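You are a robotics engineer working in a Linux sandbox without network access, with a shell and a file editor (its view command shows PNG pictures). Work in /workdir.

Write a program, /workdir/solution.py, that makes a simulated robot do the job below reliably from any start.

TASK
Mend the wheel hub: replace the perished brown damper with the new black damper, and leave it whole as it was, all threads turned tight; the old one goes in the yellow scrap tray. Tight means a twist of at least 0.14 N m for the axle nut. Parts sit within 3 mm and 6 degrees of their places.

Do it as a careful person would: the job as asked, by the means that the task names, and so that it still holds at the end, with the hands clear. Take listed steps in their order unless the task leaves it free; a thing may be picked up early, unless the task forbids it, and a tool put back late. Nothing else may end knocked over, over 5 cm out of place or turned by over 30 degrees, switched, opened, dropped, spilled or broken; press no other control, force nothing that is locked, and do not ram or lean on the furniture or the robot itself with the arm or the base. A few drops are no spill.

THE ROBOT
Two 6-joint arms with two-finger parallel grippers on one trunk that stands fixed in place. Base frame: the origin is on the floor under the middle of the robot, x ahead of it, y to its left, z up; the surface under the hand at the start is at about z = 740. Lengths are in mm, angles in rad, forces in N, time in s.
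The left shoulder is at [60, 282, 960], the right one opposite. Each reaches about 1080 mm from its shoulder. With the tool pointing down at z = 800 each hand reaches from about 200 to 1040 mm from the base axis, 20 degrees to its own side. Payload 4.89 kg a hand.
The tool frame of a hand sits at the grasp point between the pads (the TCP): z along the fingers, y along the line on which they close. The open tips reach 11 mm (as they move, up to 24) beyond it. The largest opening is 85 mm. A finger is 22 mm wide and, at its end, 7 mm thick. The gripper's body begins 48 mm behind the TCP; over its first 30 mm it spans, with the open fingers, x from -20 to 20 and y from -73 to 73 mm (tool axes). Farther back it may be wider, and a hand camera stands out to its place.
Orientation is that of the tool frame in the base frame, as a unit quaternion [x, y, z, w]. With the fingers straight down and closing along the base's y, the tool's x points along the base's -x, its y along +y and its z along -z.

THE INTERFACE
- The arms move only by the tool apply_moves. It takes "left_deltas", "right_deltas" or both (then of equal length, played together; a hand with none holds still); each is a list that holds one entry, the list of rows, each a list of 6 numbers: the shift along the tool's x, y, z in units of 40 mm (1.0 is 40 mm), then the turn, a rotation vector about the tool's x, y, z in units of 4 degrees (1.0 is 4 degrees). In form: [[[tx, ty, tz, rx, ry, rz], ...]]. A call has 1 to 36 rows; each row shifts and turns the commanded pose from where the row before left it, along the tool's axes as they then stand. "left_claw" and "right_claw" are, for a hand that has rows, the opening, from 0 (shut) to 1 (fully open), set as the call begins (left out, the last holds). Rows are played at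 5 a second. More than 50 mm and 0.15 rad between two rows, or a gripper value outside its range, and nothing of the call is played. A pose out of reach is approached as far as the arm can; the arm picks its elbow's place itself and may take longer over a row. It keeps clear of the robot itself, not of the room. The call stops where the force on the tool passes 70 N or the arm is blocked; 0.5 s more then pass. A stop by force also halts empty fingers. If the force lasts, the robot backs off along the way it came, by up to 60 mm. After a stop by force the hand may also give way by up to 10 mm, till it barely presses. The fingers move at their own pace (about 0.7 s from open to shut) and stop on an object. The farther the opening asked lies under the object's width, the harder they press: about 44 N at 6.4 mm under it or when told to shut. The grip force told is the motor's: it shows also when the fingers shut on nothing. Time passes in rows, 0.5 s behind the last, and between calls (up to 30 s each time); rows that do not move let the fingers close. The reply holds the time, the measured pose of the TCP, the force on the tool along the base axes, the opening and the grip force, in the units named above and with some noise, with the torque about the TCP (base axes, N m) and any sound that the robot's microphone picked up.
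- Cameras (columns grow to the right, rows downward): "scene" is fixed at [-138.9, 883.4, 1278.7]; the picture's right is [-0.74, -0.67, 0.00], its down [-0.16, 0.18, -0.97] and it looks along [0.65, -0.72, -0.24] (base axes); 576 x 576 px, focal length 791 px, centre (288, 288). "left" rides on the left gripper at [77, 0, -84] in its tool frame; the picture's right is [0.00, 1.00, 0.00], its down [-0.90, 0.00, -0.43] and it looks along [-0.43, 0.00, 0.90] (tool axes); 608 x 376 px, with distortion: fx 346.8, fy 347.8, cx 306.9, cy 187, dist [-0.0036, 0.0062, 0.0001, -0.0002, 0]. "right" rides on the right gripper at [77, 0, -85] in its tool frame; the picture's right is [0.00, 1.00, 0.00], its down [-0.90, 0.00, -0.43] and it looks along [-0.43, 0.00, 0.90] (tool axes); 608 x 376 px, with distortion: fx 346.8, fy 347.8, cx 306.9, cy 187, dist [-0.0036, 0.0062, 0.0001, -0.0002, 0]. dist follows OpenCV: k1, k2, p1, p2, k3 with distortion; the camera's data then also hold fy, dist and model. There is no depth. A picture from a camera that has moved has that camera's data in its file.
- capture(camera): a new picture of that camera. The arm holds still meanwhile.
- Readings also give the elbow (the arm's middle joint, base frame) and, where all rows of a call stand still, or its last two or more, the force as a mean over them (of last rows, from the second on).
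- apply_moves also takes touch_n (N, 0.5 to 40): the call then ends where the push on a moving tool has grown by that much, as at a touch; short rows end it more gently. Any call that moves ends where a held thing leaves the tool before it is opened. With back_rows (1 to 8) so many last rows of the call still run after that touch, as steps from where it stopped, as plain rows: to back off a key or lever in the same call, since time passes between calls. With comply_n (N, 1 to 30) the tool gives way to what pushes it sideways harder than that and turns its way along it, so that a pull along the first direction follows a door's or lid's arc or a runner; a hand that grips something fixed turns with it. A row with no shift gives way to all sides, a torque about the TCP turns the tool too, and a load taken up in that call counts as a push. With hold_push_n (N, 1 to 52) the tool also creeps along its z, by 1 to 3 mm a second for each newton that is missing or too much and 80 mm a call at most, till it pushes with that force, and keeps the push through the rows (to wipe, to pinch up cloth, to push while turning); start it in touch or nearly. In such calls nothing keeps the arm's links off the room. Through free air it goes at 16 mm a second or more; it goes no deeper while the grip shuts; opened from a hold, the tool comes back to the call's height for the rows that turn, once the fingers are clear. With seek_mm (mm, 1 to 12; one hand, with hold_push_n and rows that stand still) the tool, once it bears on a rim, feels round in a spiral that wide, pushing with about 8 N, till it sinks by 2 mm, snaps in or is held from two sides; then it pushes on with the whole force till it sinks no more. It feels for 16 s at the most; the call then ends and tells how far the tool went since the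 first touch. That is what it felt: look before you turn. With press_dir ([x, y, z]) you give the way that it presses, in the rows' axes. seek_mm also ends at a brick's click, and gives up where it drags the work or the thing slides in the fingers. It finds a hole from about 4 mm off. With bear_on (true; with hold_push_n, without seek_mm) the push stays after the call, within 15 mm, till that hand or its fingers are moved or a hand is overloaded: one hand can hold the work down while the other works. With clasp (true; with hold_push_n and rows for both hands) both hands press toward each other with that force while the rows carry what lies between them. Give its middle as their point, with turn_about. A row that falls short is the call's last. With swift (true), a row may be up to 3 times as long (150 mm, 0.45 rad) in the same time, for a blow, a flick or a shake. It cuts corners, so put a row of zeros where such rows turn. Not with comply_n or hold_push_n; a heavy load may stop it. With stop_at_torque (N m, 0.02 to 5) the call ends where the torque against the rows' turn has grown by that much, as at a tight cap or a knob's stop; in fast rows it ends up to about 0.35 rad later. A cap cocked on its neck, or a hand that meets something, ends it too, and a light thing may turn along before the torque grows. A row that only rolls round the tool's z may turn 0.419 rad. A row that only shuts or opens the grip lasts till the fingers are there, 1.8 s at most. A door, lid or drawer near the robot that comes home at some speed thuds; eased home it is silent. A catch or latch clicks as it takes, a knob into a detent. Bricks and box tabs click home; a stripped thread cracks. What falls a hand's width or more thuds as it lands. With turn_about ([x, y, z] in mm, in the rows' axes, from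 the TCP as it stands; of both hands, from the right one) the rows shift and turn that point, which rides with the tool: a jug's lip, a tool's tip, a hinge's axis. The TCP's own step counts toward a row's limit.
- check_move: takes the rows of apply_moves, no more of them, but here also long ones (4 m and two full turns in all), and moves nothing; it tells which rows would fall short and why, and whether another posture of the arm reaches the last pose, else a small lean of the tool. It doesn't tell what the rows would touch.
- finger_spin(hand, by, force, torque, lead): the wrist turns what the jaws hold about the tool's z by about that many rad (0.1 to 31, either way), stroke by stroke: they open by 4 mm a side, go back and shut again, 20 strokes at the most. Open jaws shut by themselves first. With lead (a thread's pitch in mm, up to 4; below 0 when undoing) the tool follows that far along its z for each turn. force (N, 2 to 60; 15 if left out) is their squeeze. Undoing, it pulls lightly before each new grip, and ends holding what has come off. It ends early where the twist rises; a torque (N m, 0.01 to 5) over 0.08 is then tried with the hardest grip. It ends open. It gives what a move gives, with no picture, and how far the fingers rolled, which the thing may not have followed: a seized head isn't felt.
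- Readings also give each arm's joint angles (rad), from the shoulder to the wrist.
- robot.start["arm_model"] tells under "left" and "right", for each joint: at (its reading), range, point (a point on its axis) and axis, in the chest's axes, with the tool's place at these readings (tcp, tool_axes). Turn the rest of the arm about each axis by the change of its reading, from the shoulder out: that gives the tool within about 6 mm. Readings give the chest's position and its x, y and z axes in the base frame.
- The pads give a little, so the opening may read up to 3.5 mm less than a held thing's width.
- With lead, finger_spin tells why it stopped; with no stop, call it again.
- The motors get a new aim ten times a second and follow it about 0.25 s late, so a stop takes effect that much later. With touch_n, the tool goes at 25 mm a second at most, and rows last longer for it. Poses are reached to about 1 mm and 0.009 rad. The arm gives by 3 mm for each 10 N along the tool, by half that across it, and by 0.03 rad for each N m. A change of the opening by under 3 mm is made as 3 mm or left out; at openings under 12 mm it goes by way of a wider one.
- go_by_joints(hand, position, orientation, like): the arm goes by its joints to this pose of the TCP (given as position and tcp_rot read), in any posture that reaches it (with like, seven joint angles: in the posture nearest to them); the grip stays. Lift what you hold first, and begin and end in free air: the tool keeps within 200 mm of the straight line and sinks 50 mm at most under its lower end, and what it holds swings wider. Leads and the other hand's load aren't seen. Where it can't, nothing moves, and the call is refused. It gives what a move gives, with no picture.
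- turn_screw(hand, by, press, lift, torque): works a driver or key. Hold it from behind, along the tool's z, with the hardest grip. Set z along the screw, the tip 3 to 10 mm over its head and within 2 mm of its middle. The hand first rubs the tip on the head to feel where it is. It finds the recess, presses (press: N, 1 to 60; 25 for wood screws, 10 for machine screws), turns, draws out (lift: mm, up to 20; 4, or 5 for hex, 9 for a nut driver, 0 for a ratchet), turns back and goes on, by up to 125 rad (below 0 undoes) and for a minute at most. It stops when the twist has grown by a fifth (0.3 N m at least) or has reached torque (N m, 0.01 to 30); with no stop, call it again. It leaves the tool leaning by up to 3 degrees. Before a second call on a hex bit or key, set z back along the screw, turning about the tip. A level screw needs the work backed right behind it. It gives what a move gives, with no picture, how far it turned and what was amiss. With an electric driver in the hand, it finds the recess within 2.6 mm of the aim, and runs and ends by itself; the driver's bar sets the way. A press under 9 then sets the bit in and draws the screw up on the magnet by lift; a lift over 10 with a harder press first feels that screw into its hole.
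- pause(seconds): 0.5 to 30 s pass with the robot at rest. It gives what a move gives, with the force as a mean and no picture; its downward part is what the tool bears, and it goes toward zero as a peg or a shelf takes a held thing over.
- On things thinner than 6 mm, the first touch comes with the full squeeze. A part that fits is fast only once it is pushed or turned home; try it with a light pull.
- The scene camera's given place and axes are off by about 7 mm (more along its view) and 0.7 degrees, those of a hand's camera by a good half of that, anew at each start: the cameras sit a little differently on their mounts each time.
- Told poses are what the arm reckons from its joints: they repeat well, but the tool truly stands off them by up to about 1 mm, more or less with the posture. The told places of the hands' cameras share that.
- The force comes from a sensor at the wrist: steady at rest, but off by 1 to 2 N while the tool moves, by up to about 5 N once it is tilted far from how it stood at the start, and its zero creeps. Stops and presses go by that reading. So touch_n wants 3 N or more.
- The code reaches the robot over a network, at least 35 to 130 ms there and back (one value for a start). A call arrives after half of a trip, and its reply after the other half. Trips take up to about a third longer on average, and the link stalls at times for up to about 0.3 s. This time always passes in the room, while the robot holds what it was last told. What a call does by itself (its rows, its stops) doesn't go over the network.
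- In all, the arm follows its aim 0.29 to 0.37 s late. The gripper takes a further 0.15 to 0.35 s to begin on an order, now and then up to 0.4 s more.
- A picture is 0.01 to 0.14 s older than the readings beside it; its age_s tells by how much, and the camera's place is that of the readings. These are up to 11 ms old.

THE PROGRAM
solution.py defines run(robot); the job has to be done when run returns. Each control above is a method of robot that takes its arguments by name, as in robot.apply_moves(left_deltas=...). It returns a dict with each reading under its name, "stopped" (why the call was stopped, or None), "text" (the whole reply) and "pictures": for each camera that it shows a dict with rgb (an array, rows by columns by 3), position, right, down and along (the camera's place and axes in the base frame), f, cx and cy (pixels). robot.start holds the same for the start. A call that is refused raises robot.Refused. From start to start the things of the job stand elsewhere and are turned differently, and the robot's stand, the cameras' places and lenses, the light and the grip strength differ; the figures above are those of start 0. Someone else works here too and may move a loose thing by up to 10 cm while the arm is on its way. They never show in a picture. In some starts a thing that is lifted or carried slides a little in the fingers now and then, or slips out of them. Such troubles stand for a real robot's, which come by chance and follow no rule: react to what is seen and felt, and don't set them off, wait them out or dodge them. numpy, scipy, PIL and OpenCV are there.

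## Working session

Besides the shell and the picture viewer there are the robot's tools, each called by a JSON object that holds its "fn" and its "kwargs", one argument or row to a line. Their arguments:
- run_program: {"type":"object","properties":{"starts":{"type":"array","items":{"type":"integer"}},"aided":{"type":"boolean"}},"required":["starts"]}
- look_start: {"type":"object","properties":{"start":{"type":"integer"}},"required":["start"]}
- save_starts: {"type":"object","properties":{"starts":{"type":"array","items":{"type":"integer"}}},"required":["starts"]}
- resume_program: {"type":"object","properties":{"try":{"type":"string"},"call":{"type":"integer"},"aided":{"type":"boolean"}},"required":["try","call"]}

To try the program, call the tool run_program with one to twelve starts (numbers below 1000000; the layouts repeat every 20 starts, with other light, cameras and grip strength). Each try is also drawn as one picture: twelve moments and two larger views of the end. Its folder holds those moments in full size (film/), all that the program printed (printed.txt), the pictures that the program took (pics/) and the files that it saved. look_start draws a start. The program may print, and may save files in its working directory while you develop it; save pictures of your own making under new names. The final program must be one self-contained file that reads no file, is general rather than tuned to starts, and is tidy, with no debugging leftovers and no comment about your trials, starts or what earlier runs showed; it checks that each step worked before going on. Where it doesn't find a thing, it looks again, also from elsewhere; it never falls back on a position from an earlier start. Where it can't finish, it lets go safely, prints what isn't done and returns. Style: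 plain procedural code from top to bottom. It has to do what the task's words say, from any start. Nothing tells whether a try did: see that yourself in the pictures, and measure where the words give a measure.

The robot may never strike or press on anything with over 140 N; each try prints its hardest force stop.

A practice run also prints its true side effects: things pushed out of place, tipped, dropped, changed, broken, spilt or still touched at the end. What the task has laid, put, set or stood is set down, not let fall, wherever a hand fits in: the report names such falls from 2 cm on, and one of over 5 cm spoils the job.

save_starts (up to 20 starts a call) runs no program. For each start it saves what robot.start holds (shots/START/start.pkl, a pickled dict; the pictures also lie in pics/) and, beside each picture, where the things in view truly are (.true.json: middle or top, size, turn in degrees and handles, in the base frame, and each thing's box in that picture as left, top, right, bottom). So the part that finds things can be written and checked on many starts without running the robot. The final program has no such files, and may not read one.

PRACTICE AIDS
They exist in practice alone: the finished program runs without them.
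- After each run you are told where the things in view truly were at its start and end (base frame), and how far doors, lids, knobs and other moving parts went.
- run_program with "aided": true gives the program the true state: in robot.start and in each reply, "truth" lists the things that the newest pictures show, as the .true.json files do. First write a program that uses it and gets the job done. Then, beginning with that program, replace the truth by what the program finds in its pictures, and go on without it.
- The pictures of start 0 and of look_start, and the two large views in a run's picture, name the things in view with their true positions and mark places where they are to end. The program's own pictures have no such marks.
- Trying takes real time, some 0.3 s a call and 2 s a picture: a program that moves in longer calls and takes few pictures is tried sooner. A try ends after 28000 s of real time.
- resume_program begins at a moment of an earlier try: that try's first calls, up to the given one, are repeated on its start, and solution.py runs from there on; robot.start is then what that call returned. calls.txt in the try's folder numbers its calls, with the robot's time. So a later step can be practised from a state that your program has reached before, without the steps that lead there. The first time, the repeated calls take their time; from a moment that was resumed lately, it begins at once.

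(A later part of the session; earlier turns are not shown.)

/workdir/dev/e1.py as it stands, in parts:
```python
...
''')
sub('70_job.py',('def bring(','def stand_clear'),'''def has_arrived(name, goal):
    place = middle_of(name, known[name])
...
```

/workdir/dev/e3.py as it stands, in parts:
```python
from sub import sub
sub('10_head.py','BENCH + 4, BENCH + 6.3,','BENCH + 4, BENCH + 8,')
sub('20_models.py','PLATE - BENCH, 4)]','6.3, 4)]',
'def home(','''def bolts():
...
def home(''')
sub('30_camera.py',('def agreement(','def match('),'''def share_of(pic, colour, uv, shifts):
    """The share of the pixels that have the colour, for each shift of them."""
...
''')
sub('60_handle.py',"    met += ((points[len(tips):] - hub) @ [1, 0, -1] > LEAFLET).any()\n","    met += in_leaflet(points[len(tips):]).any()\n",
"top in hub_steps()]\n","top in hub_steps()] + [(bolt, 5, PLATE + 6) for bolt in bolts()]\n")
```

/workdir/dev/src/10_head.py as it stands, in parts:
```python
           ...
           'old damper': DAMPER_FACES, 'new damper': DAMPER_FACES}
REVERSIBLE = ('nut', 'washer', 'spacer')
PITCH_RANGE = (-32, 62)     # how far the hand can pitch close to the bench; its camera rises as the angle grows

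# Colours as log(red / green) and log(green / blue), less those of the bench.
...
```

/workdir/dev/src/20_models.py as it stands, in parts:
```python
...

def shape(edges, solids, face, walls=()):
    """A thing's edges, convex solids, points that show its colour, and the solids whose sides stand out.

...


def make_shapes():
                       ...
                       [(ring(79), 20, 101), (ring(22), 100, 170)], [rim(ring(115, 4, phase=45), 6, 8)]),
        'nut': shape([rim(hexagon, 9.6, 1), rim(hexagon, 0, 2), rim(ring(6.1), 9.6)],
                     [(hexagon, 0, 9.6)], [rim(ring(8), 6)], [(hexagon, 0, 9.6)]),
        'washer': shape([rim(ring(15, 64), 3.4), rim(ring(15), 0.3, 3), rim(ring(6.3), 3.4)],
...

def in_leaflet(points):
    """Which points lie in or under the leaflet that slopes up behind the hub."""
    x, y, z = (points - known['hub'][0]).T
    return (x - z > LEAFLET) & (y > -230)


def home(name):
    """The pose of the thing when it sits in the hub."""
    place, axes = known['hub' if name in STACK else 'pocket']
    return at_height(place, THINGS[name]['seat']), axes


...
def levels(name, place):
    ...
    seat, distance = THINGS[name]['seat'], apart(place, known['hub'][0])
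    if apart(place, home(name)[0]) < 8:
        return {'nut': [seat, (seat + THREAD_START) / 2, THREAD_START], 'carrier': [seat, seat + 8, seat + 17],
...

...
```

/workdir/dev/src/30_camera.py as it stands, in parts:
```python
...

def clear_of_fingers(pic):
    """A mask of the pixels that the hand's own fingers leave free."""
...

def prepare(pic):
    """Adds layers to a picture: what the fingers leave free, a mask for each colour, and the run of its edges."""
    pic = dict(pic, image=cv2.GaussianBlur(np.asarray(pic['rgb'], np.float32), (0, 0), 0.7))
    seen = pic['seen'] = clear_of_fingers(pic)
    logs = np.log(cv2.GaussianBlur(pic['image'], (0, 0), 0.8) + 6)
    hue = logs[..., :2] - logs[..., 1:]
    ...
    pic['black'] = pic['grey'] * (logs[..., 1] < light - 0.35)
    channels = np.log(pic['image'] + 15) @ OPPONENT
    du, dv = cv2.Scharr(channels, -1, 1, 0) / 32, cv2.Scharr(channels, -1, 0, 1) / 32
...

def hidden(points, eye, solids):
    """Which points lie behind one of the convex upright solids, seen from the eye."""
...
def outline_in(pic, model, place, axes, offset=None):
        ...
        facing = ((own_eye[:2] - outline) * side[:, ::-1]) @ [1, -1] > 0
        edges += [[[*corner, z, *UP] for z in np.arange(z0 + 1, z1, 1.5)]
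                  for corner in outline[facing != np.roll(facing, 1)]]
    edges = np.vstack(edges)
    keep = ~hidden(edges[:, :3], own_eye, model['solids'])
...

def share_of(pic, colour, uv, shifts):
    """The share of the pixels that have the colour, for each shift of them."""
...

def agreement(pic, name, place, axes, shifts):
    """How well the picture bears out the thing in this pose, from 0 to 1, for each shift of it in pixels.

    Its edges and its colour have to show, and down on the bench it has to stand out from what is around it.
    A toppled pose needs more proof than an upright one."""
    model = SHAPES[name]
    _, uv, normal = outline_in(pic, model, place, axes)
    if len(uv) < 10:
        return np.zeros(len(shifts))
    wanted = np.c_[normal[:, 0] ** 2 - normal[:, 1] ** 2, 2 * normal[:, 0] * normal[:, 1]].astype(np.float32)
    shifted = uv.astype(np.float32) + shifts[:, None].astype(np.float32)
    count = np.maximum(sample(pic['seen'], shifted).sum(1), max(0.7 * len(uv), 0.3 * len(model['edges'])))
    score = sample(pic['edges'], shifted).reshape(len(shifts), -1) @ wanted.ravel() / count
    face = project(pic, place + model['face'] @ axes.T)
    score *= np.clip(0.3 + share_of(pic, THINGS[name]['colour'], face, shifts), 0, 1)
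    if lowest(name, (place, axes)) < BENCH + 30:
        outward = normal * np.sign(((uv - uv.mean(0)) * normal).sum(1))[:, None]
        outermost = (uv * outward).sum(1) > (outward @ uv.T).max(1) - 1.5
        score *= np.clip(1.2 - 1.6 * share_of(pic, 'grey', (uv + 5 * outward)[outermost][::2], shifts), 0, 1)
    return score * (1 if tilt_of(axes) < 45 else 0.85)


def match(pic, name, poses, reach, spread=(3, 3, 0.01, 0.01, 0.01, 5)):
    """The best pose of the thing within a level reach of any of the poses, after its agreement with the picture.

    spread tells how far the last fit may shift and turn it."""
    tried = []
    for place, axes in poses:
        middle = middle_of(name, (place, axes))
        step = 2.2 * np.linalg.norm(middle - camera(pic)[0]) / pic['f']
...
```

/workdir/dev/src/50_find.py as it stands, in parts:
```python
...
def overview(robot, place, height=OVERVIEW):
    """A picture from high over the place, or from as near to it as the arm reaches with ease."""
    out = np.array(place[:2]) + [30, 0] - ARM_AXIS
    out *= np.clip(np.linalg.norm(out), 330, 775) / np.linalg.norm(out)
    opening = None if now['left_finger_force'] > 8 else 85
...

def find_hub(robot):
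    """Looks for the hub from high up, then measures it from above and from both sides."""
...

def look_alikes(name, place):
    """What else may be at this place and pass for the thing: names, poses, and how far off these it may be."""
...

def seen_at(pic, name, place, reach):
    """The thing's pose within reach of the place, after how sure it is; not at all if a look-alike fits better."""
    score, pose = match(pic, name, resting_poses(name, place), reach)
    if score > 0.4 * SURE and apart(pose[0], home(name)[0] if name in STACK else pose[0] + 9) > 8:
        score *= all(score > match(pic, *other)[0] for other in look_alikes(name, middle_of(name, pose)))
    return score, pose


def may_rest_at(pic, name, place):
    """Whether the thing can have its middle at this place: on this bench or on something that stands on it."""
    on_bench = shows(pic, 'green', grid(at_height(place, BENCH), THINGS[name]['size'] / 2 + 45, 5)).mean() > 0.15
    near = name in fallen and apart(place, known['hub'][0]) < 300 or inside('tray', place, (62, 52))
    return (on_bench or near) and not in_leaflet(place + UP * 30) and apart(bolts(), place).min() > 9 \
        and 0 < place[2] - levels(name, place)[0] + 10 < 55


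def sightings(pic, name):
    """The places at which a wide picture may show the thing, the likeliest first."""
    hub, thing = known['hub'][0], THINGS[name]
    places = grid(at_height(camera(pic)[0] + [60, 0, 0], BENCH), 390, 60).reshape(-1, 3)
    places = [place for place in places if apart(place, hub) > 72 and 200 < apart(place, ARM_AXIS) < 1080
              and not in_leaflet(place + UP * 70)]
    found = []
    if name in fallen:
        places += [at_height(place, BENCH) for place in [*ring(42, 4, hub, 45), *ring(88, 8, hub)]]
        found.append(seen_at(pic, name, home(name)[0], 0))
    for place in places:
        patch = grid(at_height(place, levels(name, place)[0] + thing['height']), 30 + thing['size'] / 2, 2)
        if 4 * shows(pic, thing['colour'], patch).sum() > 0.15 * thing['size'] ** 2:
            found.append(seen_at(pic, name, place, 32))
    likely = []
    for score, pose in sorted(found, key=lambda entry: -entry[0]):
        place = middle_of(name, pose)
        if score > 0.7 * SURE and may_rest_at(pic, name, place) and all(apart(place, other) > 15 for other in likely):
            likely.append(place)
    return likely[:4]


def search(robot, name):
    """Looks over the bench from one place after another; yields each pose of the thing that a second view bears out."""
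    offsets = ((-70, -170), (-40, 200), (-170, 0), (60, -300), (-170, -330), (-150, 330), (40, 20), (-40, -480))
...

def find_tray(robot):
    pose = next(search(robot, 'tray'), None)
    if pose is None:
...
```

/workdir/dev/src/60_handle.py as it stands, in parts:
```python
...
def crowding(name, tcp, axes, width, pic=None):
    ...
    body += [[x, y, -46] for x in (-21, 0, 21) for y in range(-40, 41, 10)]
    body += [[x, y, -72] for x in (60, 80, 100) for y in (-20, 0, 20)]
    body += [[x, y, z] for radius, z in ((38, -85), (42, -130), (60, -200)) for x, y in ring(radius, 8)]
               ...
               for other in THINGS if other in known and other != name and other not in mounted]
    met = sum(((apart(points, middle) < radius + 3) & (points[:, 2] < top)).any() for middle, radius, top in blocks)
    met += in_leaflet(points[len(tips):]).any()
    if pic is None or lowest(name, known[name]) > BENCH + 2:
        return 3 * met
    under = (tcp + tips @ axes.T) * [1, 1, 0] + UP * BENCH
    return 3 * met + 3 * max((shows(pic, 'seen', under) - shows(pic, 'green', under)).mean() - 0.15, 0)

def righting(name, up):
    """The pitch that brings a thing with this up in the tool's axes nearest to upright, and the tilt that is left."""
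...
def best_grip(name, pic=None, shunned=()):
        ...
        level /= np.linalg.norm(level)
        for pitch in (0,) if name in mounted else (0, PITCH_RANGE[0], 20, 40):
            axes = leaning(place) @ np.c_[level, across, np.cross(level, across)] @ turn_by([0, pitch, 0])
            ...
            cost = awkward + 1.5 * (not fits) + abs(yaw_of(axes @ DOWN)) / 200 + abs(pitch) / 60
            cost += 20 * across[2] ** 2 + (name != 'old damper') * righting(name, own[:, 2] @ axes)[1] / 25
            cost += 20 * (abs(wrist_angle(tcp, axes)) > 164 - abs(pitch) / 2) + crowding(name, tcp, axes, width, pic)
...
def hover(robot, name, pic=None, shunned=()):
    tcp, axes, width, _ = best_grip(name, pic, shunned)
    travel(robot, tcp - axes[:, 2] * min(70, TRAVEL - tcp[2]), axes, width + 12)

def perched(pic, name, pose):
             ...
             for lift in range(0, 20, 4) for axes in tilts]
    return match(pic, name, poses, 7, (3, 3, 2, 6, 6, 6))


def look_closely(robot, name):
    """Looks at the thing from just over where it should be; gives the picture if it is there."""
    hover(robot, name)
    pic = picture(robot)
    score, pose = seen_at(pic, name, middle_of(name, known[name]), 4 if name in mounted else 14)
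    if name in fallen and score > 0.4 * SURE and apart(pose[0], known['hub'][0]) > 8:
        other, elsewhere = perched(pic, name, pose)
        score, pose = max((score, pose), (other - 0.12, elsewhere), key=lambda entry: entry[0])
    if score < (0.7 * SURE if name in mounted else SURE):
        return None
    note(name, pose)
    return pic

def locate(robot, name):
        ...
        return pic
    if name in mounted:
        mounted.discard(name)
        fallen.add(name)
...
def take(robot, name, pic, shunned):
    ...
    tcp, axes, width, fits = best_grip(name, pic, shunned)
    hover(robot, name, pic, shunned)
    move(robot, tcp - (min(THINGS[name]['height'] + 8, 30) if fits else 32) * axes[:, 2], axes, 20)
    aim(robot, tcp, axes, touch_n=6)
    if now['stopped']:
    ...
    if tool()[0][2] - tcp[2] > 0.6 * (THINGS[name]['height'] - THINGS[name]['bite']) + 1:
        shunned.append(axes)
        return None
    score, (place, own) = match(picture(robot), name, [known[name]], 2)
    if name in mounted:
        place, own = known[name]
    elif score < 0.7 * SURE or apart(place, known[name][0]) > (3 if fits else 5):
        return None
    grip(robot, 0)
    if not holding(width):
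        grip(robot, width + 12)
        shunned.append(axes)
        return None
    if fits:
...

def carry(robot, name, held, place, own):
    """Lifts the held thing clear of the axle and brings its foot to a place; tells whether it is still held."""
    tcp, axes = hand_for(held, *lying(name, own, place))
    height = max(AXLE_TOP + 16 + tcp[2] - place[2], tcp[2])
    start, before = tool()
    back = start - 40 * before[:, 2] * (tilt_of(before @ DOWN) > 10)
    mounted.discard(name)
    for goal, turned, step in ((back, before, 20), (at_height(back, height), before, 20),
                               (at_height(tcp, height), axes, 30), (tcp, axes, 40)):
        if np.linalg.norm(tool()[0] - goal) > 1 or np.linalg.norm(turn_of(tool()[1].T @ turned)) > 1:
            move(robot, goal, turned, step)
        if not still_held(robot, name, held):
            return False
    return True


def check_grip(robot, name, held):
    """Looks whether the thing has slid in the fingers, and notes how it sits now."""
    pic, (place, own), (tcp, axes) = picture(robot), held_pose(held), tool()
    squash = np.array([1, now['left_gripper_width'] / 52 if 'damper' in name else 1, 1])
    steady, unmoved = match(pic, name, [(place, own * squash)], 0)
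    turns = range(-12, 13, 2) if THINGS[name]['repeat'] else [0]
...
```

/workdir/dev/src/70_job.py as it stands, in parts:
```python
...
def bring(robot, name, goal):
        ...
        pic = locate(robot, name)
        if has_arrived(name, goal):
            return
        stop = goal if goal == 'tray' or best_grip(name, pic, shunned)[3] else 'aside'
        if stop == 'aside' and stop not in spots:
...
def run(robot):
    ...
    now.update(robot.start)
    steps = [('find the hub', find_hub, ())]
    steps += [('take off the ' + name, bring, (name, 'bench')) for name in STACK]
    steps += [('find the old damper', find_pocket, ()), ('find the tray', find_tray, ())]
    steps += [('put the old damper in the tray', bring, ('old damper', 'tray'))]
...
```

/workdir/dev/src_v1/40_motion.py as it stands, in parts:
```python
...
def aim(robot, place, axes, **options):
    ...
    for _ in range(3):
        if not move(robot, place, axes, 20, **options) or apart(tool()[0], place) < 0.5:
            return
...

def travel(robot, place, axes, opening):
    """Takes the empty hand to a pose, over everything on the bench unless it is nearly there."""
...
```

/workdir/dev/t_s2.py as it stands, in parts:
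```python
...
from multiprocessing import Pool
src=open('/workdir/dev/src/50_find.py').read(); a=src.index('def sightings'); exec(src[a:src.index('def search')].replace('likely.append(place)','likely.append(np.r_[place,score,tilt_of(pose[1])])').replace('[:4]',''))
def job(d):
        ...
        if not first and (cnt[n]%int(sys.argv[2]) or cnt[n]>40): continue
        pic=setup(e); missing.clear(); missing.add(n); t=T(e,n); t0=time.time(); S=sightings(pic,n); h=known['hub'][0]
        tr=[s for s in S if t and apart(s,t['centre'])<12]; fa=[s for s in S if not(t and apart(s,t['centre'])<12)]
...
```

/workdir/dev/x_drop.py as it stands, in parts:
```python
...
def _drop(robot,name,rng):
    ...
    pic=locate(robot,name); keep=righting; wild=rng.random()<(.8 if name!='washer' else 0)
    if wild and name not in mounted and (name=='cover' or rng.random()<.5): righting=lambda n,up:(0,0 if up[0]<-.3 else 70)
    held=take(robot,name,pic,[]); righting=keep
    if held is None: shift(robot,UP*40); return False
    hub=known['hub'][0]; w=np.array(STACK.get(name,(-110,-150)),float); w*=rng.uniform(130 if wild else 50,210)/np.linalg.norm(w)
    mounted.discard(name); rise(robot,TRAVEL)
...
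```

```bash
cat /tmp/bash_jobs.1000/2f7b07f00b9f/stdout | awk '{printf "%s | ", $0} END{print ""}' | sed 's/, /,/g; s/ T0.00 t0//g' | cut -c1-5000; cat /tmp/bash_jobs.1000/2f7b07f00b9f/stderr
```

```text
41#12 nut t0 T0.49 t0 F0.43 [-18,2,110,90] | 41#29 nut - F0.48 [-191,-117,10,90] | 41#34 nut - T0.50 t0 F0.52 [-169,-93,10,90] | 41#42 nut - T0.52 t0 F0.55 [32,50,110,90] | 41#46 nut - F0.43 [-259,-501,10,89] | 41#56 nut - F0.48 [320,-340,10,89] | 41#86 spa t90 T0.48 t0 F0.56 [10,-32,111,90] | 41#90 spa t90 T0.52 t0 F0.54 [-12,183,9,0] | 41#107 cov t10 T0.69 t0 F0.40 [-1,1,127,0] | 41#126 old t162 T0.47 t180 F0.42 [-106,205,19,90] | 41#134 new t56 T0.48 t90 F0.52 [78,-4,27,90] | 41#138 new t60 T0.37 t90 F0.53 [-3,-35,75,180] | 41#143 new t69 T0.31 t90 F0.54 [-40,2,91,179] | 41#149 new t72 T0.35 t90 F0.51 [8,46,97,89] | 41#163 new t74 T0.34 t90 F0.64 [-2,-37,75,179] | 41#178 new t74 T0.40 t90 F0.62 [-2,-39,75,179] | 41#188 new t74 T0.30 t90 F0.59 [0,-37,75,179] | 41#196 new t74 T0.31 t90 F0.56 [-3,38,91,0] | 44#12 nut t90 T0.33 t90 F0.48 [8,-32,110,90] | 44#16 nut t90 T0.32 t0 F0.53 [-15,-2,110,90] | 44#20 nut t90 F0.47 [-131,-138,10,90] | 44#24 nut t90 T0.33 t90 F0.43 [-63,35,18,90] | 44#29 nut t90 T0.42 t90 F0.31 [29,36,105,0] | 44#34 nut t90 T0.37 t90 F0.40 [-127,-143,10,90] | 44#38 nut t90 F0.45 [-16,19,110,90] | 44#74 spa t0 T0.54 t0 F0.49 [-14,-1,111,90] | 44#78 spa t0 T0.69 t0 F0.59 [-70,-30,19,90] | 44#82 spa t180 F0.53 [-72,-19,19,90] | 44#86 spa t180 T0.54 t0 F0.43 [-131,-143,11,90] | 44#90 spa t180 T0.63 t0 F0.47 [2,12,111,90] | 44#99 cov t180 T0.65 t180 F0.38 [-1,2,127,0] | 44#112 cov t0 T0.70 t0 F0.40 [-1,1,127,0] | 44#133 old t0 T0.53 t0 F0.44 [-106,206,19,90] | 44#145 new - F0.37 [-159,17,19,90] | 44#152 new t180 T0.60 t180 F0.53 [33,0,91,179] | 47#12 nut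 t180 T0.77 t0 F0.42 [-16,-4,110,90] | 47#16 nut t180 F0.43 [4,-14,110,90] | 47#21 nut - F0.62 [0,-16,110,90] | 47#61 spa t0 T0.55 t0 F0.79 [-45,76,9,0] | 47#66 spa t0 T0.55 t0 F0.54 [-45,84,17,0] | 47#70 spa t0 T0.58 t0 F0.53 [7,-22,111,90] | 47#83 cov t0 T0.73 t0 F0.43 [0,1,127,0] | 47#90 cov t13 T0.73 t0 F0.44 [0,0,127,0] | 47#108 old t0 T0.56 t0 F0.40 [35,-516,19,90] | 47#120 new t0 F0.47 [-4,-40,75,179] | 47#125 new t0 F0.58 [36,3,91,0] | 47#129 new t0 F0.43 [69,-40,27,90] | 47#142 new t0 F0.51 [35,5,91,0] | 47#150 new t0 F0.66 [-40,-3,91,0] | 47#164 new t0 F0.41 [70,-24,27,90] | 47#173 new t0 F0.67 [-40,-3,91,0] | 52#12 nut t37 T0.68 t0 F0.44 [-16,-2,110,90] | 52#17 nut t37 T0.32 t0 F0.44 [-1,-15,110,90] | 52#28 nut - F0.44 [133,-121,10,90] | 52#38 nut - F0.39 [18,0,105,0] | 52#45 nut - F0.37 [22,-107,10,90] | 52#72 spa t0 T0.66 t0 F0.46 [-13,-2,111,90] | 52#83 spa t0 T0.53 t0 F0.47 [-13,0,111,90] | 52#94 cov t180 T0.65 t180 F0.44 [0,1,127,0] | 52#116 cov t180 T0.69 t180 F0.43 [-1,0,127,0] | 52#136 old - T0.44 t90 F0.37 [-109,225,19,89] | 52#148 new t0 T0.47 t0 F0.32 [-174,21,19,90] | 52#152 new t0 T0.54 t0 F0.42 [-1,13,97,90] | 52#156 new t0 T0.59 t0 F0.59 [-42,-6,91,0] | 70 time 25.1 87.27426743507385 | 

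real	15m20.743s
user	28m6.189s
sys	0m0.689s
```

```bash
cd /workdir && cat > dev/e4.py <<'E'
from sub import sub
sub('20_models.py','def in_leaflet(','''def post(radius, middle, foot, top):
    """The corners of an upright cylinder."""
    return np.array([[x, y, z] for x, y in ring(radius, 24, middle) for z in (foot, top)])


def in_leaflet(''')
sub('30_camera.py',('def clear_of_fingers','def prepare'),'''def clear_of(pic, bodies, margin=0):
    """A mask of the pixels that none of the convex bodies covers, each given by points."""
    mask = np.ones(np.shape(pic['rgb'])[:2], np.float32)
    for points in bodies:
        cv2.fillConvexPoly(mask, cv2.convexHull(project(pic, points).round().astype(np.int32)), 0)
    return cv2.erode(mask, np.ones((2 * margin + 1,) * 2))


def fingers():
    """The hand's own fingers, as boxes."""
    tcp, axes = tool()
    half, end = now['left_gripper_width'] / 2, tip(now['left_gripper_width'])
    margin = 0.7 if mount.any() else 5.0
    boxes = ((11, half, half + 8, end - 38, end), (11, half, half + 14, end - 42, end - 7),
             (20, half + 4, 72, -60, end - 38))
    return [tcp + np.array([[a, side * b, c] for a in (-x - margin, x + margin) for b in (y0 - margin, y1 + margin)
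                            for c in (z0, z1 + margin)]) @ axes.T for side in (-1, 1) for x, y0, y1, z0, z1 in boxes]


def known_bodies():
    """The grey and black parts whose places are known, and the body of the hub."""
    if 'hub' not in known:
        return [], []
    hub = known['hub'][0]
    poses = [(name, known[name]) for name in THINGS.keys() & known.keys() - fallen - missing
             if THINGS[name]['colour'] in ('grey', 'black') and (name != 'carrier' or name not in mounted)]
    if 'pocket' in known and 'carrier' not in mounted:
        poses += [('new damper', pose) for pose in pockets() if apart(pose[0], known['pocket'][0]) > 9]
    parts = [place + SHAPES[name]['edges'][:, :3] @ axes.T for name, (place, axes) in poses]
    parts += [post(7, bolt, PLATE, PLATE + 5) for bolt in bolts()] + [post(6, hub, SPROCKET, AXLE_TOP)]
    return parts, [post(radius + 2, hub, PLATE, top) for radius, top in hub_steps()]


''',
'''what the fingers leave free, a mask for each colour, and the run of its edges."""''','''what the fingers leave free, a mask for each colour, and the run of its edges.

    'open' is what no known part covers; 'stray' is the grey that nothing known accounts for."""''',
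"    seen = pic['seen'] = clear_of_fingers(pic)\n","    seen = pic['seen'] = np.pad(clear_of(pic, fingers())[3:-3, 3:-3], 3)\n",
"    channels = np.log(","""    parts, hub = known_bodies()
    pic['open'] = clear_of(pic, parts, 2)
    pic['stray'] = pic['grey'] * pic['open'] * clear_of(pic, hub, 2)
    channels = np.log(""",
('def share_of','def match('),'''def agreement(pic, name, place, axes, shifts):
    """How well the picture bears out the thing in this pose, from 0 to 1, for each shift of it in pixels.

    Its colour and its edges have to show. A lost thing also has to be none of the known ones and to stand out from
    what is around it, and it needs more proof where it is toppled or lies grey on grey."""
    model, colour = SHAPES[name], THINGS[name]['colour']
    lost = name in fallen | missing and apart(middle_of(name, (place, axes)), known['hub'][0]) > 8
    face = project(pic, place + model['face'] @ axes.T) + shifts[:, None]
    coloured = sample(pic[colour], face) * (sample(pic['open'], face) if lost else 1)
    scores = np.clip(0.3 + coloured.sum(1) / (sample(pic['seen'], face).sum(1) + 1), 0, 1)
    worth = scores > (0.6 if lost else 0)
    uv, normal = outline_in(pic, model, place, axes)[1:] if worth.any() else ((), ())
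    if len(uv) < 10:
        return 0 * scores
    wanted = np.c_[normal[:, 0] ** 2 - normal[:, 1] ** 2, 2 * normal[:, 0] * normal[:, 1]]
    edges = uv + shifts[worth, None]
    count = np.maximum(sample(pic['seen'], edges).sum(1), max(0.7 * len(uv), 0.3 * len(model['edges'])))
    scores[worth] *= sample(pic['edges'], edges).reshape(len(edges), -1) @ wanted.ravel() / count
    if lost and lowest(name, (place, axes)) < BENCH + 40:
        outward = normal * np.sign(((uv - uv.mean(0)) * normal).sum(1))[:, None]
        outermost = (uv * outward).sum(1) > (outward @ uv.T).max(1) - 1.5
        around = sample(pic['stray'], (edges + 4 * outward)[:, outermost])
        scores[worth] *= np.clip(1.2 - 2.5 * around.sum(1) / (outermost.sum() + 1), 0, 1)
    elif lost and colour == 'grey':
        scores *= 0.75
    return scores * worth * (1 if tilt_of(axes) < 45 else 0.85)


''')
sub('50_find.py',('def look_alikes','def find_tray'),'''def seen_at(pic, name, place, reach):
    """The thing's pose within reach of the place, after how sure it is."""
    return match(pic, name, resting_poses(name, place), reach)


def patches(pic, name):
    """The places down on the bench at which a wide picture shows a patch of the thing's colour and size."""
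    hub, thing = known['hub'][0], THINGS[name]
    places = grid(at_height(camera(pic)[0] + [60, 0, 0], BENCH + 0.7 * thing['height']), 420, 3)
    mask = shows(pic, 'stray' if thing['colour'] in ('grey', 'black') else thing['colour'], places)
    spots = cv2.GaussianBlur(mask, (0, 0), thing['size'] / 12) - cv2.GaussianBlur(mask, (0, 0), thing['size'] / 3)
    near = (apart(places, hub) < 300) & (places[..., 0] > hub[0] - 200) & (name in fallen)
    spots *= near | (cv2.GaussianBlur(shows(pic, 'green', places), (0, 0), 8 + thing['size'] / 6) > 0.2)
    spots *= ~in_leaflet(places + UP * 20) & (apart(places, hub) > 74) & (apart(places, ARM_AXIS) < 1080)
    peaks = (spots > 0.15) & (spots == cv2.dilate(spots, np.ones((thing['size'] // 3,) * 2)))
    return places[peaks][np.argsort(-spots[peaks])[:8]]


def sightings(pic, name):
    """The places at which a wide picture may show the thing, the likeliest first."""
    hub = known['hub'][0]
    found = [seen_at(pic, name, place, 8 + THINGS[name]['size'] / 5) for place in patches(pic, name)]
    if name in fallen and apart(camera(pic)[0], hub) < 150:
        found += [seen_at(pic, name, home(name)[0], 0)]
        found += [seen_at(pic, name, at_height(place, BENCH), 20) for place in ring(50, 8, hub, 22)]
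    likely = []
    for score, pose in sorted(found, key=lambda entry: -entry[0]):
        place = middle_of(name, pose)
        if score > 0.6 * SURE and all(apart(place, other) > 15 for other in likely):
            likely.append(place)
    return likely[:3]


def search(robot, name):
    """Looks over the bench from one place after another; yields each pose of the thing that a second view bears out."""
    hub = known['hub'][0]
    offsets = ((-70, -170), (-40, 200), (-170, 0), (60, -300), (-170, -330), (-150, 330), (40, 20), (-40, -480))
    places = [hub + at_height(offset, 0) for offset in offsets]
    if name in known:
        places = sorted([known[name][0]] + places, key=lambda place: apart(place, known[name][0]))
    for over in places:
        pic = overview(robot, over)
        for place in sightings(pic, name):
            aside = 60 if place[1] > hub[1] else -60
            score, pose = seen_at(overview(robot, place + [0, aside, 0]), name, place, 6 + THINGS[name]['size'] / 6)
            if score > (0.7 * SURE if name in fallen else SURE):
                yield pose


''',
"    out = np.array(place[:2]) + [30, 0] - ARM_AXIS\n","""    farthest = known['hub'][0][0] + LEAFLET if 'hub' in known else np.inf
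    out = np.array([min(place[0] + 30, farthest), place[1]]) - ARM_AXIS
""")
sub('20_models.py',"    x, y, z = (points - known['hub'][0]).T\n","    x, y, z = np.moveaxis(points - known['hub'][0], -1, 0)\n","(x - z > LEAFLET) & (y > -230)","(x - z > LEAFLET) & (y > -230) | (x > 2.5 * LEAFLET)","that slopes up behind the hub","that slopes up behind the hub, or near the wall behind that")
sub('60_handle.py',("    score, pose = seen_at(pic, name, middle_of(name, known[name]), 4 if","    if score < (0.7"),'''    score, pose = seen_at(pic, name, middle_of(name, known[name]), 4 if name in mounted else 14)
    if apart(middle_of(name, pose), known['hub'][0]) > 8:
        if name in fallen and score > 0.3 * SURE:
            score, pose = max((score, pose), perched(pic, name, pose), key=lambda entry: entry[0])
        rival = LOOK_ALIKES.get(name)
        if rival and rival not in mounted and seen_at(pic, rival, middle_of(name, pose), 6)[0] > score + 0.05:
            return None
''',
"    return match(pic, name, poses, 7, (3, 3, 2, 6, 6, 6))\n",'''    score, other = match(pic, name, poses, 7, (3, 3, 2, 6, 6, 6))
    differs = middle_of(name, other)[2] > middle[2] + 2.5 or tilt_of(other[1] @ pose[1].T) > 7
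    return (score - 0.03) * differs, other
''',
"    met = sum(((apart(points, middle) < radius + 3) & (points[:, 2] < top)).any() for middle, radius, top in blocks)\n    met += in_leaflet(points[len(tips):]).any()\n",
"""    hits = [(apart(points, middle) < radius + 3) & (points[:, 2] < top) for middle, radius, top in blocks]
    met = sum(hit.any() + 4 * hit[len(tips):].any() for hit in hits + [in_leaflet(points)])
""",
"(0,) if name in mounted else (0, PITCH_RANGE[0], 20, 40)","(0,) if name in mounted else (0, 20, 40) + PITCH_RANGE[:pic is not None]",
"else 32) * axes[:, 2], axes, 20)\n    aim(robot, tcp, axes, touch_n=6)","else 45) * axes[:, 2], axes, 20)\n    aim(robot, tcp, axes, touch_n=6)")
sub('10_head.py',"REVERSIBLE = ('nut', 'washer', 'spacer')\n","REVERSIBLE = ('nut', 'washer', 'spacer')\nLOOK_ALIKES = {'nut': 'spacer', 'spacer': 'nut', 'cover': 'new damper', 'new damper': 'cover'}\n")
sub('70_job.py',"        if has_arrived(name, goal):\n","        if has_arrived(name, goal):\n            fallen.discard(name)\n")
sub('20_models.py',"    if apart(place, home(name)[0]) < 8:","    if distance < 72 and apart(place, home(name)[0]) < 8:","known['hub' if name in STACK else 'pocket']","known['pocket' if 'damper' in name and 'pocket' in known else 'hub']")
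E
(cd dev && python3 e4.py); sed -i "s/missing.add(n); t=T/missing.add(n); fallen.clear(); fallen.add(n); t=T/; s/\[:4\]',''/[:3]',''/" dev/t_s2.py; time OMP_NUM_THREADS=1 timeout 550 python3 dev/t_s2.py 014 4 | awk '{printf "%s | ", $0} END{print ""}' | sed 's/, /,/g; s/ T0.00 t0//g'
cat > dev/x_pitch.py <<'E'
def run(robot):
    now.update(robot.start); shift(robot, [430, -520, 1180] - tool('right')[0], hand='right')
    spot=np.array([467.,185,740]); known['hub']=(spot,np.eye(3))
    for yaw,p in ((0,-38),(0,-44),(0,-50),(90,66),(90,72),(90,78)):
        ax=pointing(yaw,p); tcp=spot+UP*11*abs(ax[2,0])-tip(42)*ax[:,2]
        travel(robot,tcp+UP*50,ax,42); shift(robot,-UP*56,3,touch_n=4)
        a=tool()[1]; print(p,'%.1f'%(tool()[0][2]+tip(42)*a[2,2]-11*abs(a[2,0])-740),now['left_moment'],np.degrees(now['left_joint angles']).round(),(now['stopped'] or '')[:60]); shift(robot,UP*40)
E
dev/build.sh dev/x_pitch.py
```

```text
41#12 nut t0 T0.49 t0 F0.32 [-180,-96,10,90] | 41#29 nut - F0.45 [-132,-437,10,89] | 41#34 nut - T0.50 t0 F0.47 [-171,-91,10,90] | 41#42 nut - T0.52 t0 F0.38 [-171,-57,10,90] | 41#46 nut - F0.43 [-259,-548,10,89] | 41#86 spa t90 T0.49 t0 F0.49 [-13,183,9,0] | 41#90 spa t90 T0.52 t0 F0.55 [-12,183,9,0] | 41#126 old t162 T0.48 t180 F0.41 [-106,206,19,89] | 41#134 new t56 T0.44 t90 F0.28 [-257,154,12,90] | 41#138 new t60 T0.36 t0 F0.53 [-3,-35,75,180] | 41#143 new t69 T0.39 t90 F0.54 [-3,-36,75,179] | 41#149 new t72 T0.35 t90 F0.34 [-186,1,19,90] | 41#163 new t74 T0.33 t90 F0.64 [-2,-37,75,179] | 41#178 new t74 T0.39 t90 F0.62 [-2,-39,75,179] | 41#188 new t74 T0.32 t90 F0.59 [0,-37,75,179] | 41#196 new t74 T0.31 t90 F0.51 [-3,-35,75,179] | 44#12 nut t90 T0.31 t90 F0.33 [-129,-142,10,89] | 44#16 nut t90 F0.42 [-135,-139,10,90] | 44#20 nut t90 F0.39 [-137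,-137,10,90] | 44#24 nut t90 T0.33 t90 F0.24 [-129,-141,10,90] | 44#29 nut t90 T0.41 t90 F0.23 [-29,396,10,89] | 44#34 nut t90 T0.37 t90 F0.37 [-161,-163,10,90] | 44#38 nut t90 F0.38 [-37,-66,110,90] | 44#74 spa t0 T0.54 t0 F0.46 [-129,-139,11,90] | 44#82 spa t180 T0.46 t0 F0.34 [-130,-140,11,89] | 44#90 spa t180 T0.63 t0 F0.41 [-130,-138,11,90] | 44#133 old t0 T0.53 t0 F0.42 [-106,206,19,89] | 47#16 nut t180 F0.30 [8,-41,110,90] | 47#21 nut - F0.37 [65,-32,110,90] | 47#61 spa t0 T0.55 t0 F0.78 [-45,77,17,0] | 47#66 spa t0 T0.55 t0 F0.38 [-43,80,17,0] | 47#70 spa t0 T0.58 t0 F0.77 [-45,78,17,0] | 47#108 old t0 T0.56 t0 F0.39 [-136,-491,19,90] | 47#120 new t0 F0.00  | 47#125 new t0 F0.28 [-8,-38,107,90] | 47#129 new t0 F0.31 [-1,-36,75,0] | 47#142 new t0 F0.35 [-8,-33,97,89] | 47#150 new t0 F0.45 [2,-37,74,90] | 47#164 new t0 F0.29 [-1,-36,75,0] | 47#173 new t0 F0.44 [2,-37,74,90] | 52#12 nut t37 T0.69 t0 F0.40 [-65,40,110,90] | 52#17 nut t37 T0.32 t0 F0.29 [1,47,105,0] | 52#72 spa t0 T0.66 t0 F0.65 [-77,99,9,0] | 52#83 spa t0 T0.54 t0 F0.66 [-75,97,9,0] | 52#136 old - T0.44 t90 F0.36 [-109,207,19,90] | 52#148 new t0 T0.47 t0 F0.30 [-174,16,19,90] | 52#156 new t0 T0.59 t0 F0.45 [-3,-40,75,179] | 70 time 3.5 16.519505977630615 | 
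1247 solution.py
real	2m20.886s
user	4m6.879s
sys	0m0.300s
```

{"fn": "run_program", "kwargs": {
  "starts": [47],
  "aided": true
}}

```text
start 47: the program ran to its end; ended at 47 s after 22 calls; force stops 0; side effects: none; picture: runs/015_start47/film.png
truly, at the start (base frame, mm): black damper middle [449.0, -12.0, 753.0], turned -59.0 degrees; sprocket carrier middle [637.0, 155.0, 836.0], turned -90.0 degrees; dust cover middle [637.0, 155.0, 867.0], turned -90.0 degrees; axle spacer middle [637.0, 155.0, 882.0], turned -90.0 degrees; thick washer middle [637.0, 155.0, 893.0], turned -90.0 degrees; axle nut middle [637.0, 155.0, 900.0], turned -90.0 degrees; hub scrap top [677.0, -95.0, 744.0], turned -90.0 degrees; ribbed board middle [497.0, 355.0, 748.0], turned -90.0 degrees; leaflet middle [857.0, 259.0, 873.0], turned -83.0 degrees
truly, at the end (base frame, mm): black damper middle [449.0, -12.0, 753.0], turned -59.0 degrees; sprocket carrier middle [637.0, 155.0, 836.0], turned -90.0 degrees; dust cover middle [637.0, 155.0, 867.0], turned -90.0 degrees; axle spacer middle [637.0, 155.0, 882.0], turned -90.0 degrees; thick washer middle [637.0, 155.0, 893.0], turned -90.0 degrees; axle nut middle [637.0, 155.0, 900.0], turned -90.0 degrees; hub scrap top [677.0, -95.0, 744.0], turned -90.0 degrees; ribbed board middle [497.0, 355.0, 748.0], turned -90.0 degrees; yellow scrap tray middle [677.0, -95.0, 757.0], turned -90.0 degrees; leaflet middle [857.0, 259.0, 873.0], turned -83.0 degrees; green roller middle [522.0, -420.0, 758.0], turned -90.0 degrees
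-38 -0.0 [-0.22, 0.1, -0.15] [ 21.  40.   0. 146. 222. 103.  17.] stopped in row 19 (left hand): the force on the tool changed
-44 0.1 [-0.2, 0.18, -0.2] [ 22.  46.   0. 146. 235. 105.  16.] stopped in row 19 (left hand): the force on the tool changed
-50 0.1 [-0.22, 0.22, -0.25] [ 23.  53.   0. 146. 246. 108.  16.] 
66 11.9 [0.44, 0.17, -0.31] [-20.  33.   0. 136. 131.  31.  48.] stopped in row 15 (left hand): the force on the tool changed
72 23.8 [0.47, 0.11, -0.34] [-21.  34.   0. 134. 119.  28.  38.] stopped in row 11 (left hand): the force on the tool changed
78 36.0 [0.48, 0.07, -0.33] [-23.  35.   0. 131. 105.  25.  27.] stopped in row 7 (left hand): the force on the tool changed 
t 46.9
```

```bash
cd /workdir && cat > dev/e5.py <<'E'
from sub import sub
sub('10_head.py','(-32, 62) ','(-50, 59) ')
sub('20_models.py',"rim(hexagon, 0, 2), rim(ring(6.1), 9.6)],\n                     [(hexagon, 0, 9.6)], [rim(ring(8), 6)], [(hexagon, 0, 9.6)]),",
"rim(hexagon, 0, 2), rim(ring(6.1), 9.6), uprights(hexagon, 0, 9.6)],\n                     [(hexagon, 0, 9.6)], [rim(ring(8), 6)]),",
'def shape(','''def uprights(corners, foot, top):
    """Points up the upright edges at these corners, each with the edge's direction."""
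    return np.reshape([[x, y, z, *UP] for x, y in corners for z in np.arange(foot + 1, top, 1.5)], (-1, 6))


def shape(''')
sub('30_camera.py',"""        edges += [[[*corner, z, *UP] for z in np.arange(z0 + 1, z1, 1.5)]
                  for corner in outline[facing != np.roll(facing, 1)]]
""","        edges.append(uprights(outline[facing != np.roll(facing, 1)], z0, z1))\n",
" for pose in pockets() if apart(pose[0], known['pocket'][0]) > 9]"," for pose in pockets()]",
"    lost = name in fallen | missing and apart(middle_of(name, (place, axes)), known['hub'][0]) > 8\n","    toppled = tilt_of(axes) > 45\n    lost = name in fallen | missing and (toppled or apart(place, home(name)[0]) > 8)\n",
"(1 if tilt_of(axes) < 45 else 0.85)","(0.85 if toppled else 1)",
"sample(pic['stray'], (edges","sample(unexplained(pic, name), (edges",
'def hidden(','''def unexplained(pic, name):
    """The layer with the thing's colour, less what is known to have that colour too."""
    return pic['stray' if THINGS[name]['colour'] in ('grey', 'black') else THINGS[name]['colour']]


def hidden(''')
sub('50_find.py',"shows(pic, 'stray' if thing['colour'] in ('grey', 'black') else thing['colour'], places)","sample(unexplained(pic, name), project(pic, places))",
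('def find_tray',None),'''def find(robot, name):
    missing.add(name)
    pose = next(search(robot, name), None)
    if pose is None:
        raise RuntimeError('the ' + name + ' was not found')
    known[name] = pose
    missing.discard(name)


''')
sub('40_motion.py',('def travel',None),'''def is_at(place, axes):
    return np.linalg.norm(tool()[0] - place) < 1.5 and np.linalg.norm(turn_of(tool()[1].T @ axes)) < 1.5


def travel(robot, place, axes, opening):
    """Takes the empty hand to a pose, over everything unless it is nearly there; tells whether it got there."""
    start, before = tool()
    if np.linalg.norm(((place - start) @ before)[:2]) > 20 or np.linalg.norm(turn_of(before.T @ axes)) > 20:
        if not (rise(robot, TRAVEL) and move(robot, at_height(place, max(place[2], TRAVEL)), axes, opening=opening)):
            return False
    ready = is_at(place, axes) and abs(now['left_gripper_width'] - opening) < 3
    return ready or move(robot, place, axes, opening=opening)


''',"apart(tool()[0], place) < 0.5","apart(tool()[0], place) < 0.6")
sub('60_handle.py',"(0, 20, 40) + PITCH_RANGE[:pic is not None]","(0, 20, 40) if pic is None else (0, 20, 40, -35, -50)",
"[1] / 25","[1] / 20",
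"    travel(robot, tcp - axes","    return travel(robot, tcp - axes",
"    hover(robot, name)\n    pic","    if not hover(robot, name):\n        return None\n    pic",
("    hover(robot, name, pic, shunned)\n    move","    if name in mounted:\n        place, own = known"),'''    shunned.append(axes)
    before = tcp - axes[:, 2] * (min(THINGS[name]['height'] + 8, 30) if fits else 45)
    if not (hover(robot, name, pic, shunned[:-1]) and move(robot, before, axes, 20)):
        return None
    aim(robot, tcp, axes, touch_n=6)
    if now['stopped']:
        shift(robot, UP * 1.5)
    if tool()[0][2] - tcp[2] > 0.6 * (THINGS[name]['height'] - THINGS[name]['bite']) + 1:
        return None
    score, (place, own) = match(picture(robot), name, [known[name]], 2)
''',
"        grip(robot, width + 12)\n        shunned.append(axes)\n","        grip(robot, width + 12)\n",
"        find_tray(robot)\n","        find(robot, 'tray')\n",
("    under = (tcp","def righting"),'''    under = points * [1, 1, 0] + UP * BENCH
    taken = (shows(pic, 'seen', under) - shows(pic, 'green', under)) * (points[:, 2] < BENCH + 22)
    return 3 * met + 3 * max(taken[:len(tips)].mean() - 0.15, 0) + taken[len(tips):].max()


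''',
"for x in (60, 80, 100) for y in (-20, 0, 20)]","for x in (55, 70, 90) for y in (-20, 0, 20)]","[x, y, -72]","[x, y, -80]",
('def carry(','def check_grip'),'''def carry(robot, name, held, place, own):
    """Lifts the held thing clear and brings its foot to a place; tells whether it is still held.

    A damper stays low where its way does not lead past the axle, and is then turned away from the hub."""
    (start, before), (tcp, axes), hub = tool(), hand_for(held, *lying(name, own, place)), known['hub'][0]
    start = start - 40 * before[:, 2] * (tilt_of(before @ DOWN) > 10)
    low = 'damper' in name and held['fits'] and ((np.array([start, tcp]) - hub) @ home(name)[1][:, 0] > 40).all()
    height = (HUB_FACE + 24 if low else AXLE_TOP + 16) + tcp[2] - place[2]
    inward = apart(start, hub) > apart(tcp, hub)
    up, over = at_height(start, height), at_height(tcp, height)
    turning = [(up, axes, 30) if inward else (over, before, 30)] if low else []
    mounted.discard(name)
    for goal, turned, step in [(start, before, 20), (up, before, 20), *turning, (over, axes, 30), (tcp, axes, 40)]:
        if not is_at(goal, turned):
            move(robot, goal, turned, step)
        if not still_held(robot, name, held):
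            return False
    return True


''')
sub('70_job.py',"    missing.add('new damper')\n","",
"    steps = [('find the hub', find_hub, ())]\n","    steps = [('find the hub', find_hub, ())]\n    steps += [('find the ' + name, find, (name,)) for name in ('new damper', 'tray')]\n",
", ('find the tray', find_tray, ())]","]")
s=open('x_drop.py').read()
s=s.replace("find_hub(robot)","find_hub(robot); find(robot,'new damper'); find(robot,'tray')").replace("find_tray(robot); ","").replace("(name=='cover' or rng.random()<.5)","(name=='cover' or rng.random()<.3)").replace("rng.uniform(130 if wild else 50,210)","rng.uniform(150 if wild else 30,220)")
open('x_drop.py','w').write(s)
E
(cd dev && python3 e5.py); dev/build.sh dev/x_drop.py
```

```text
1292 solution.py
```

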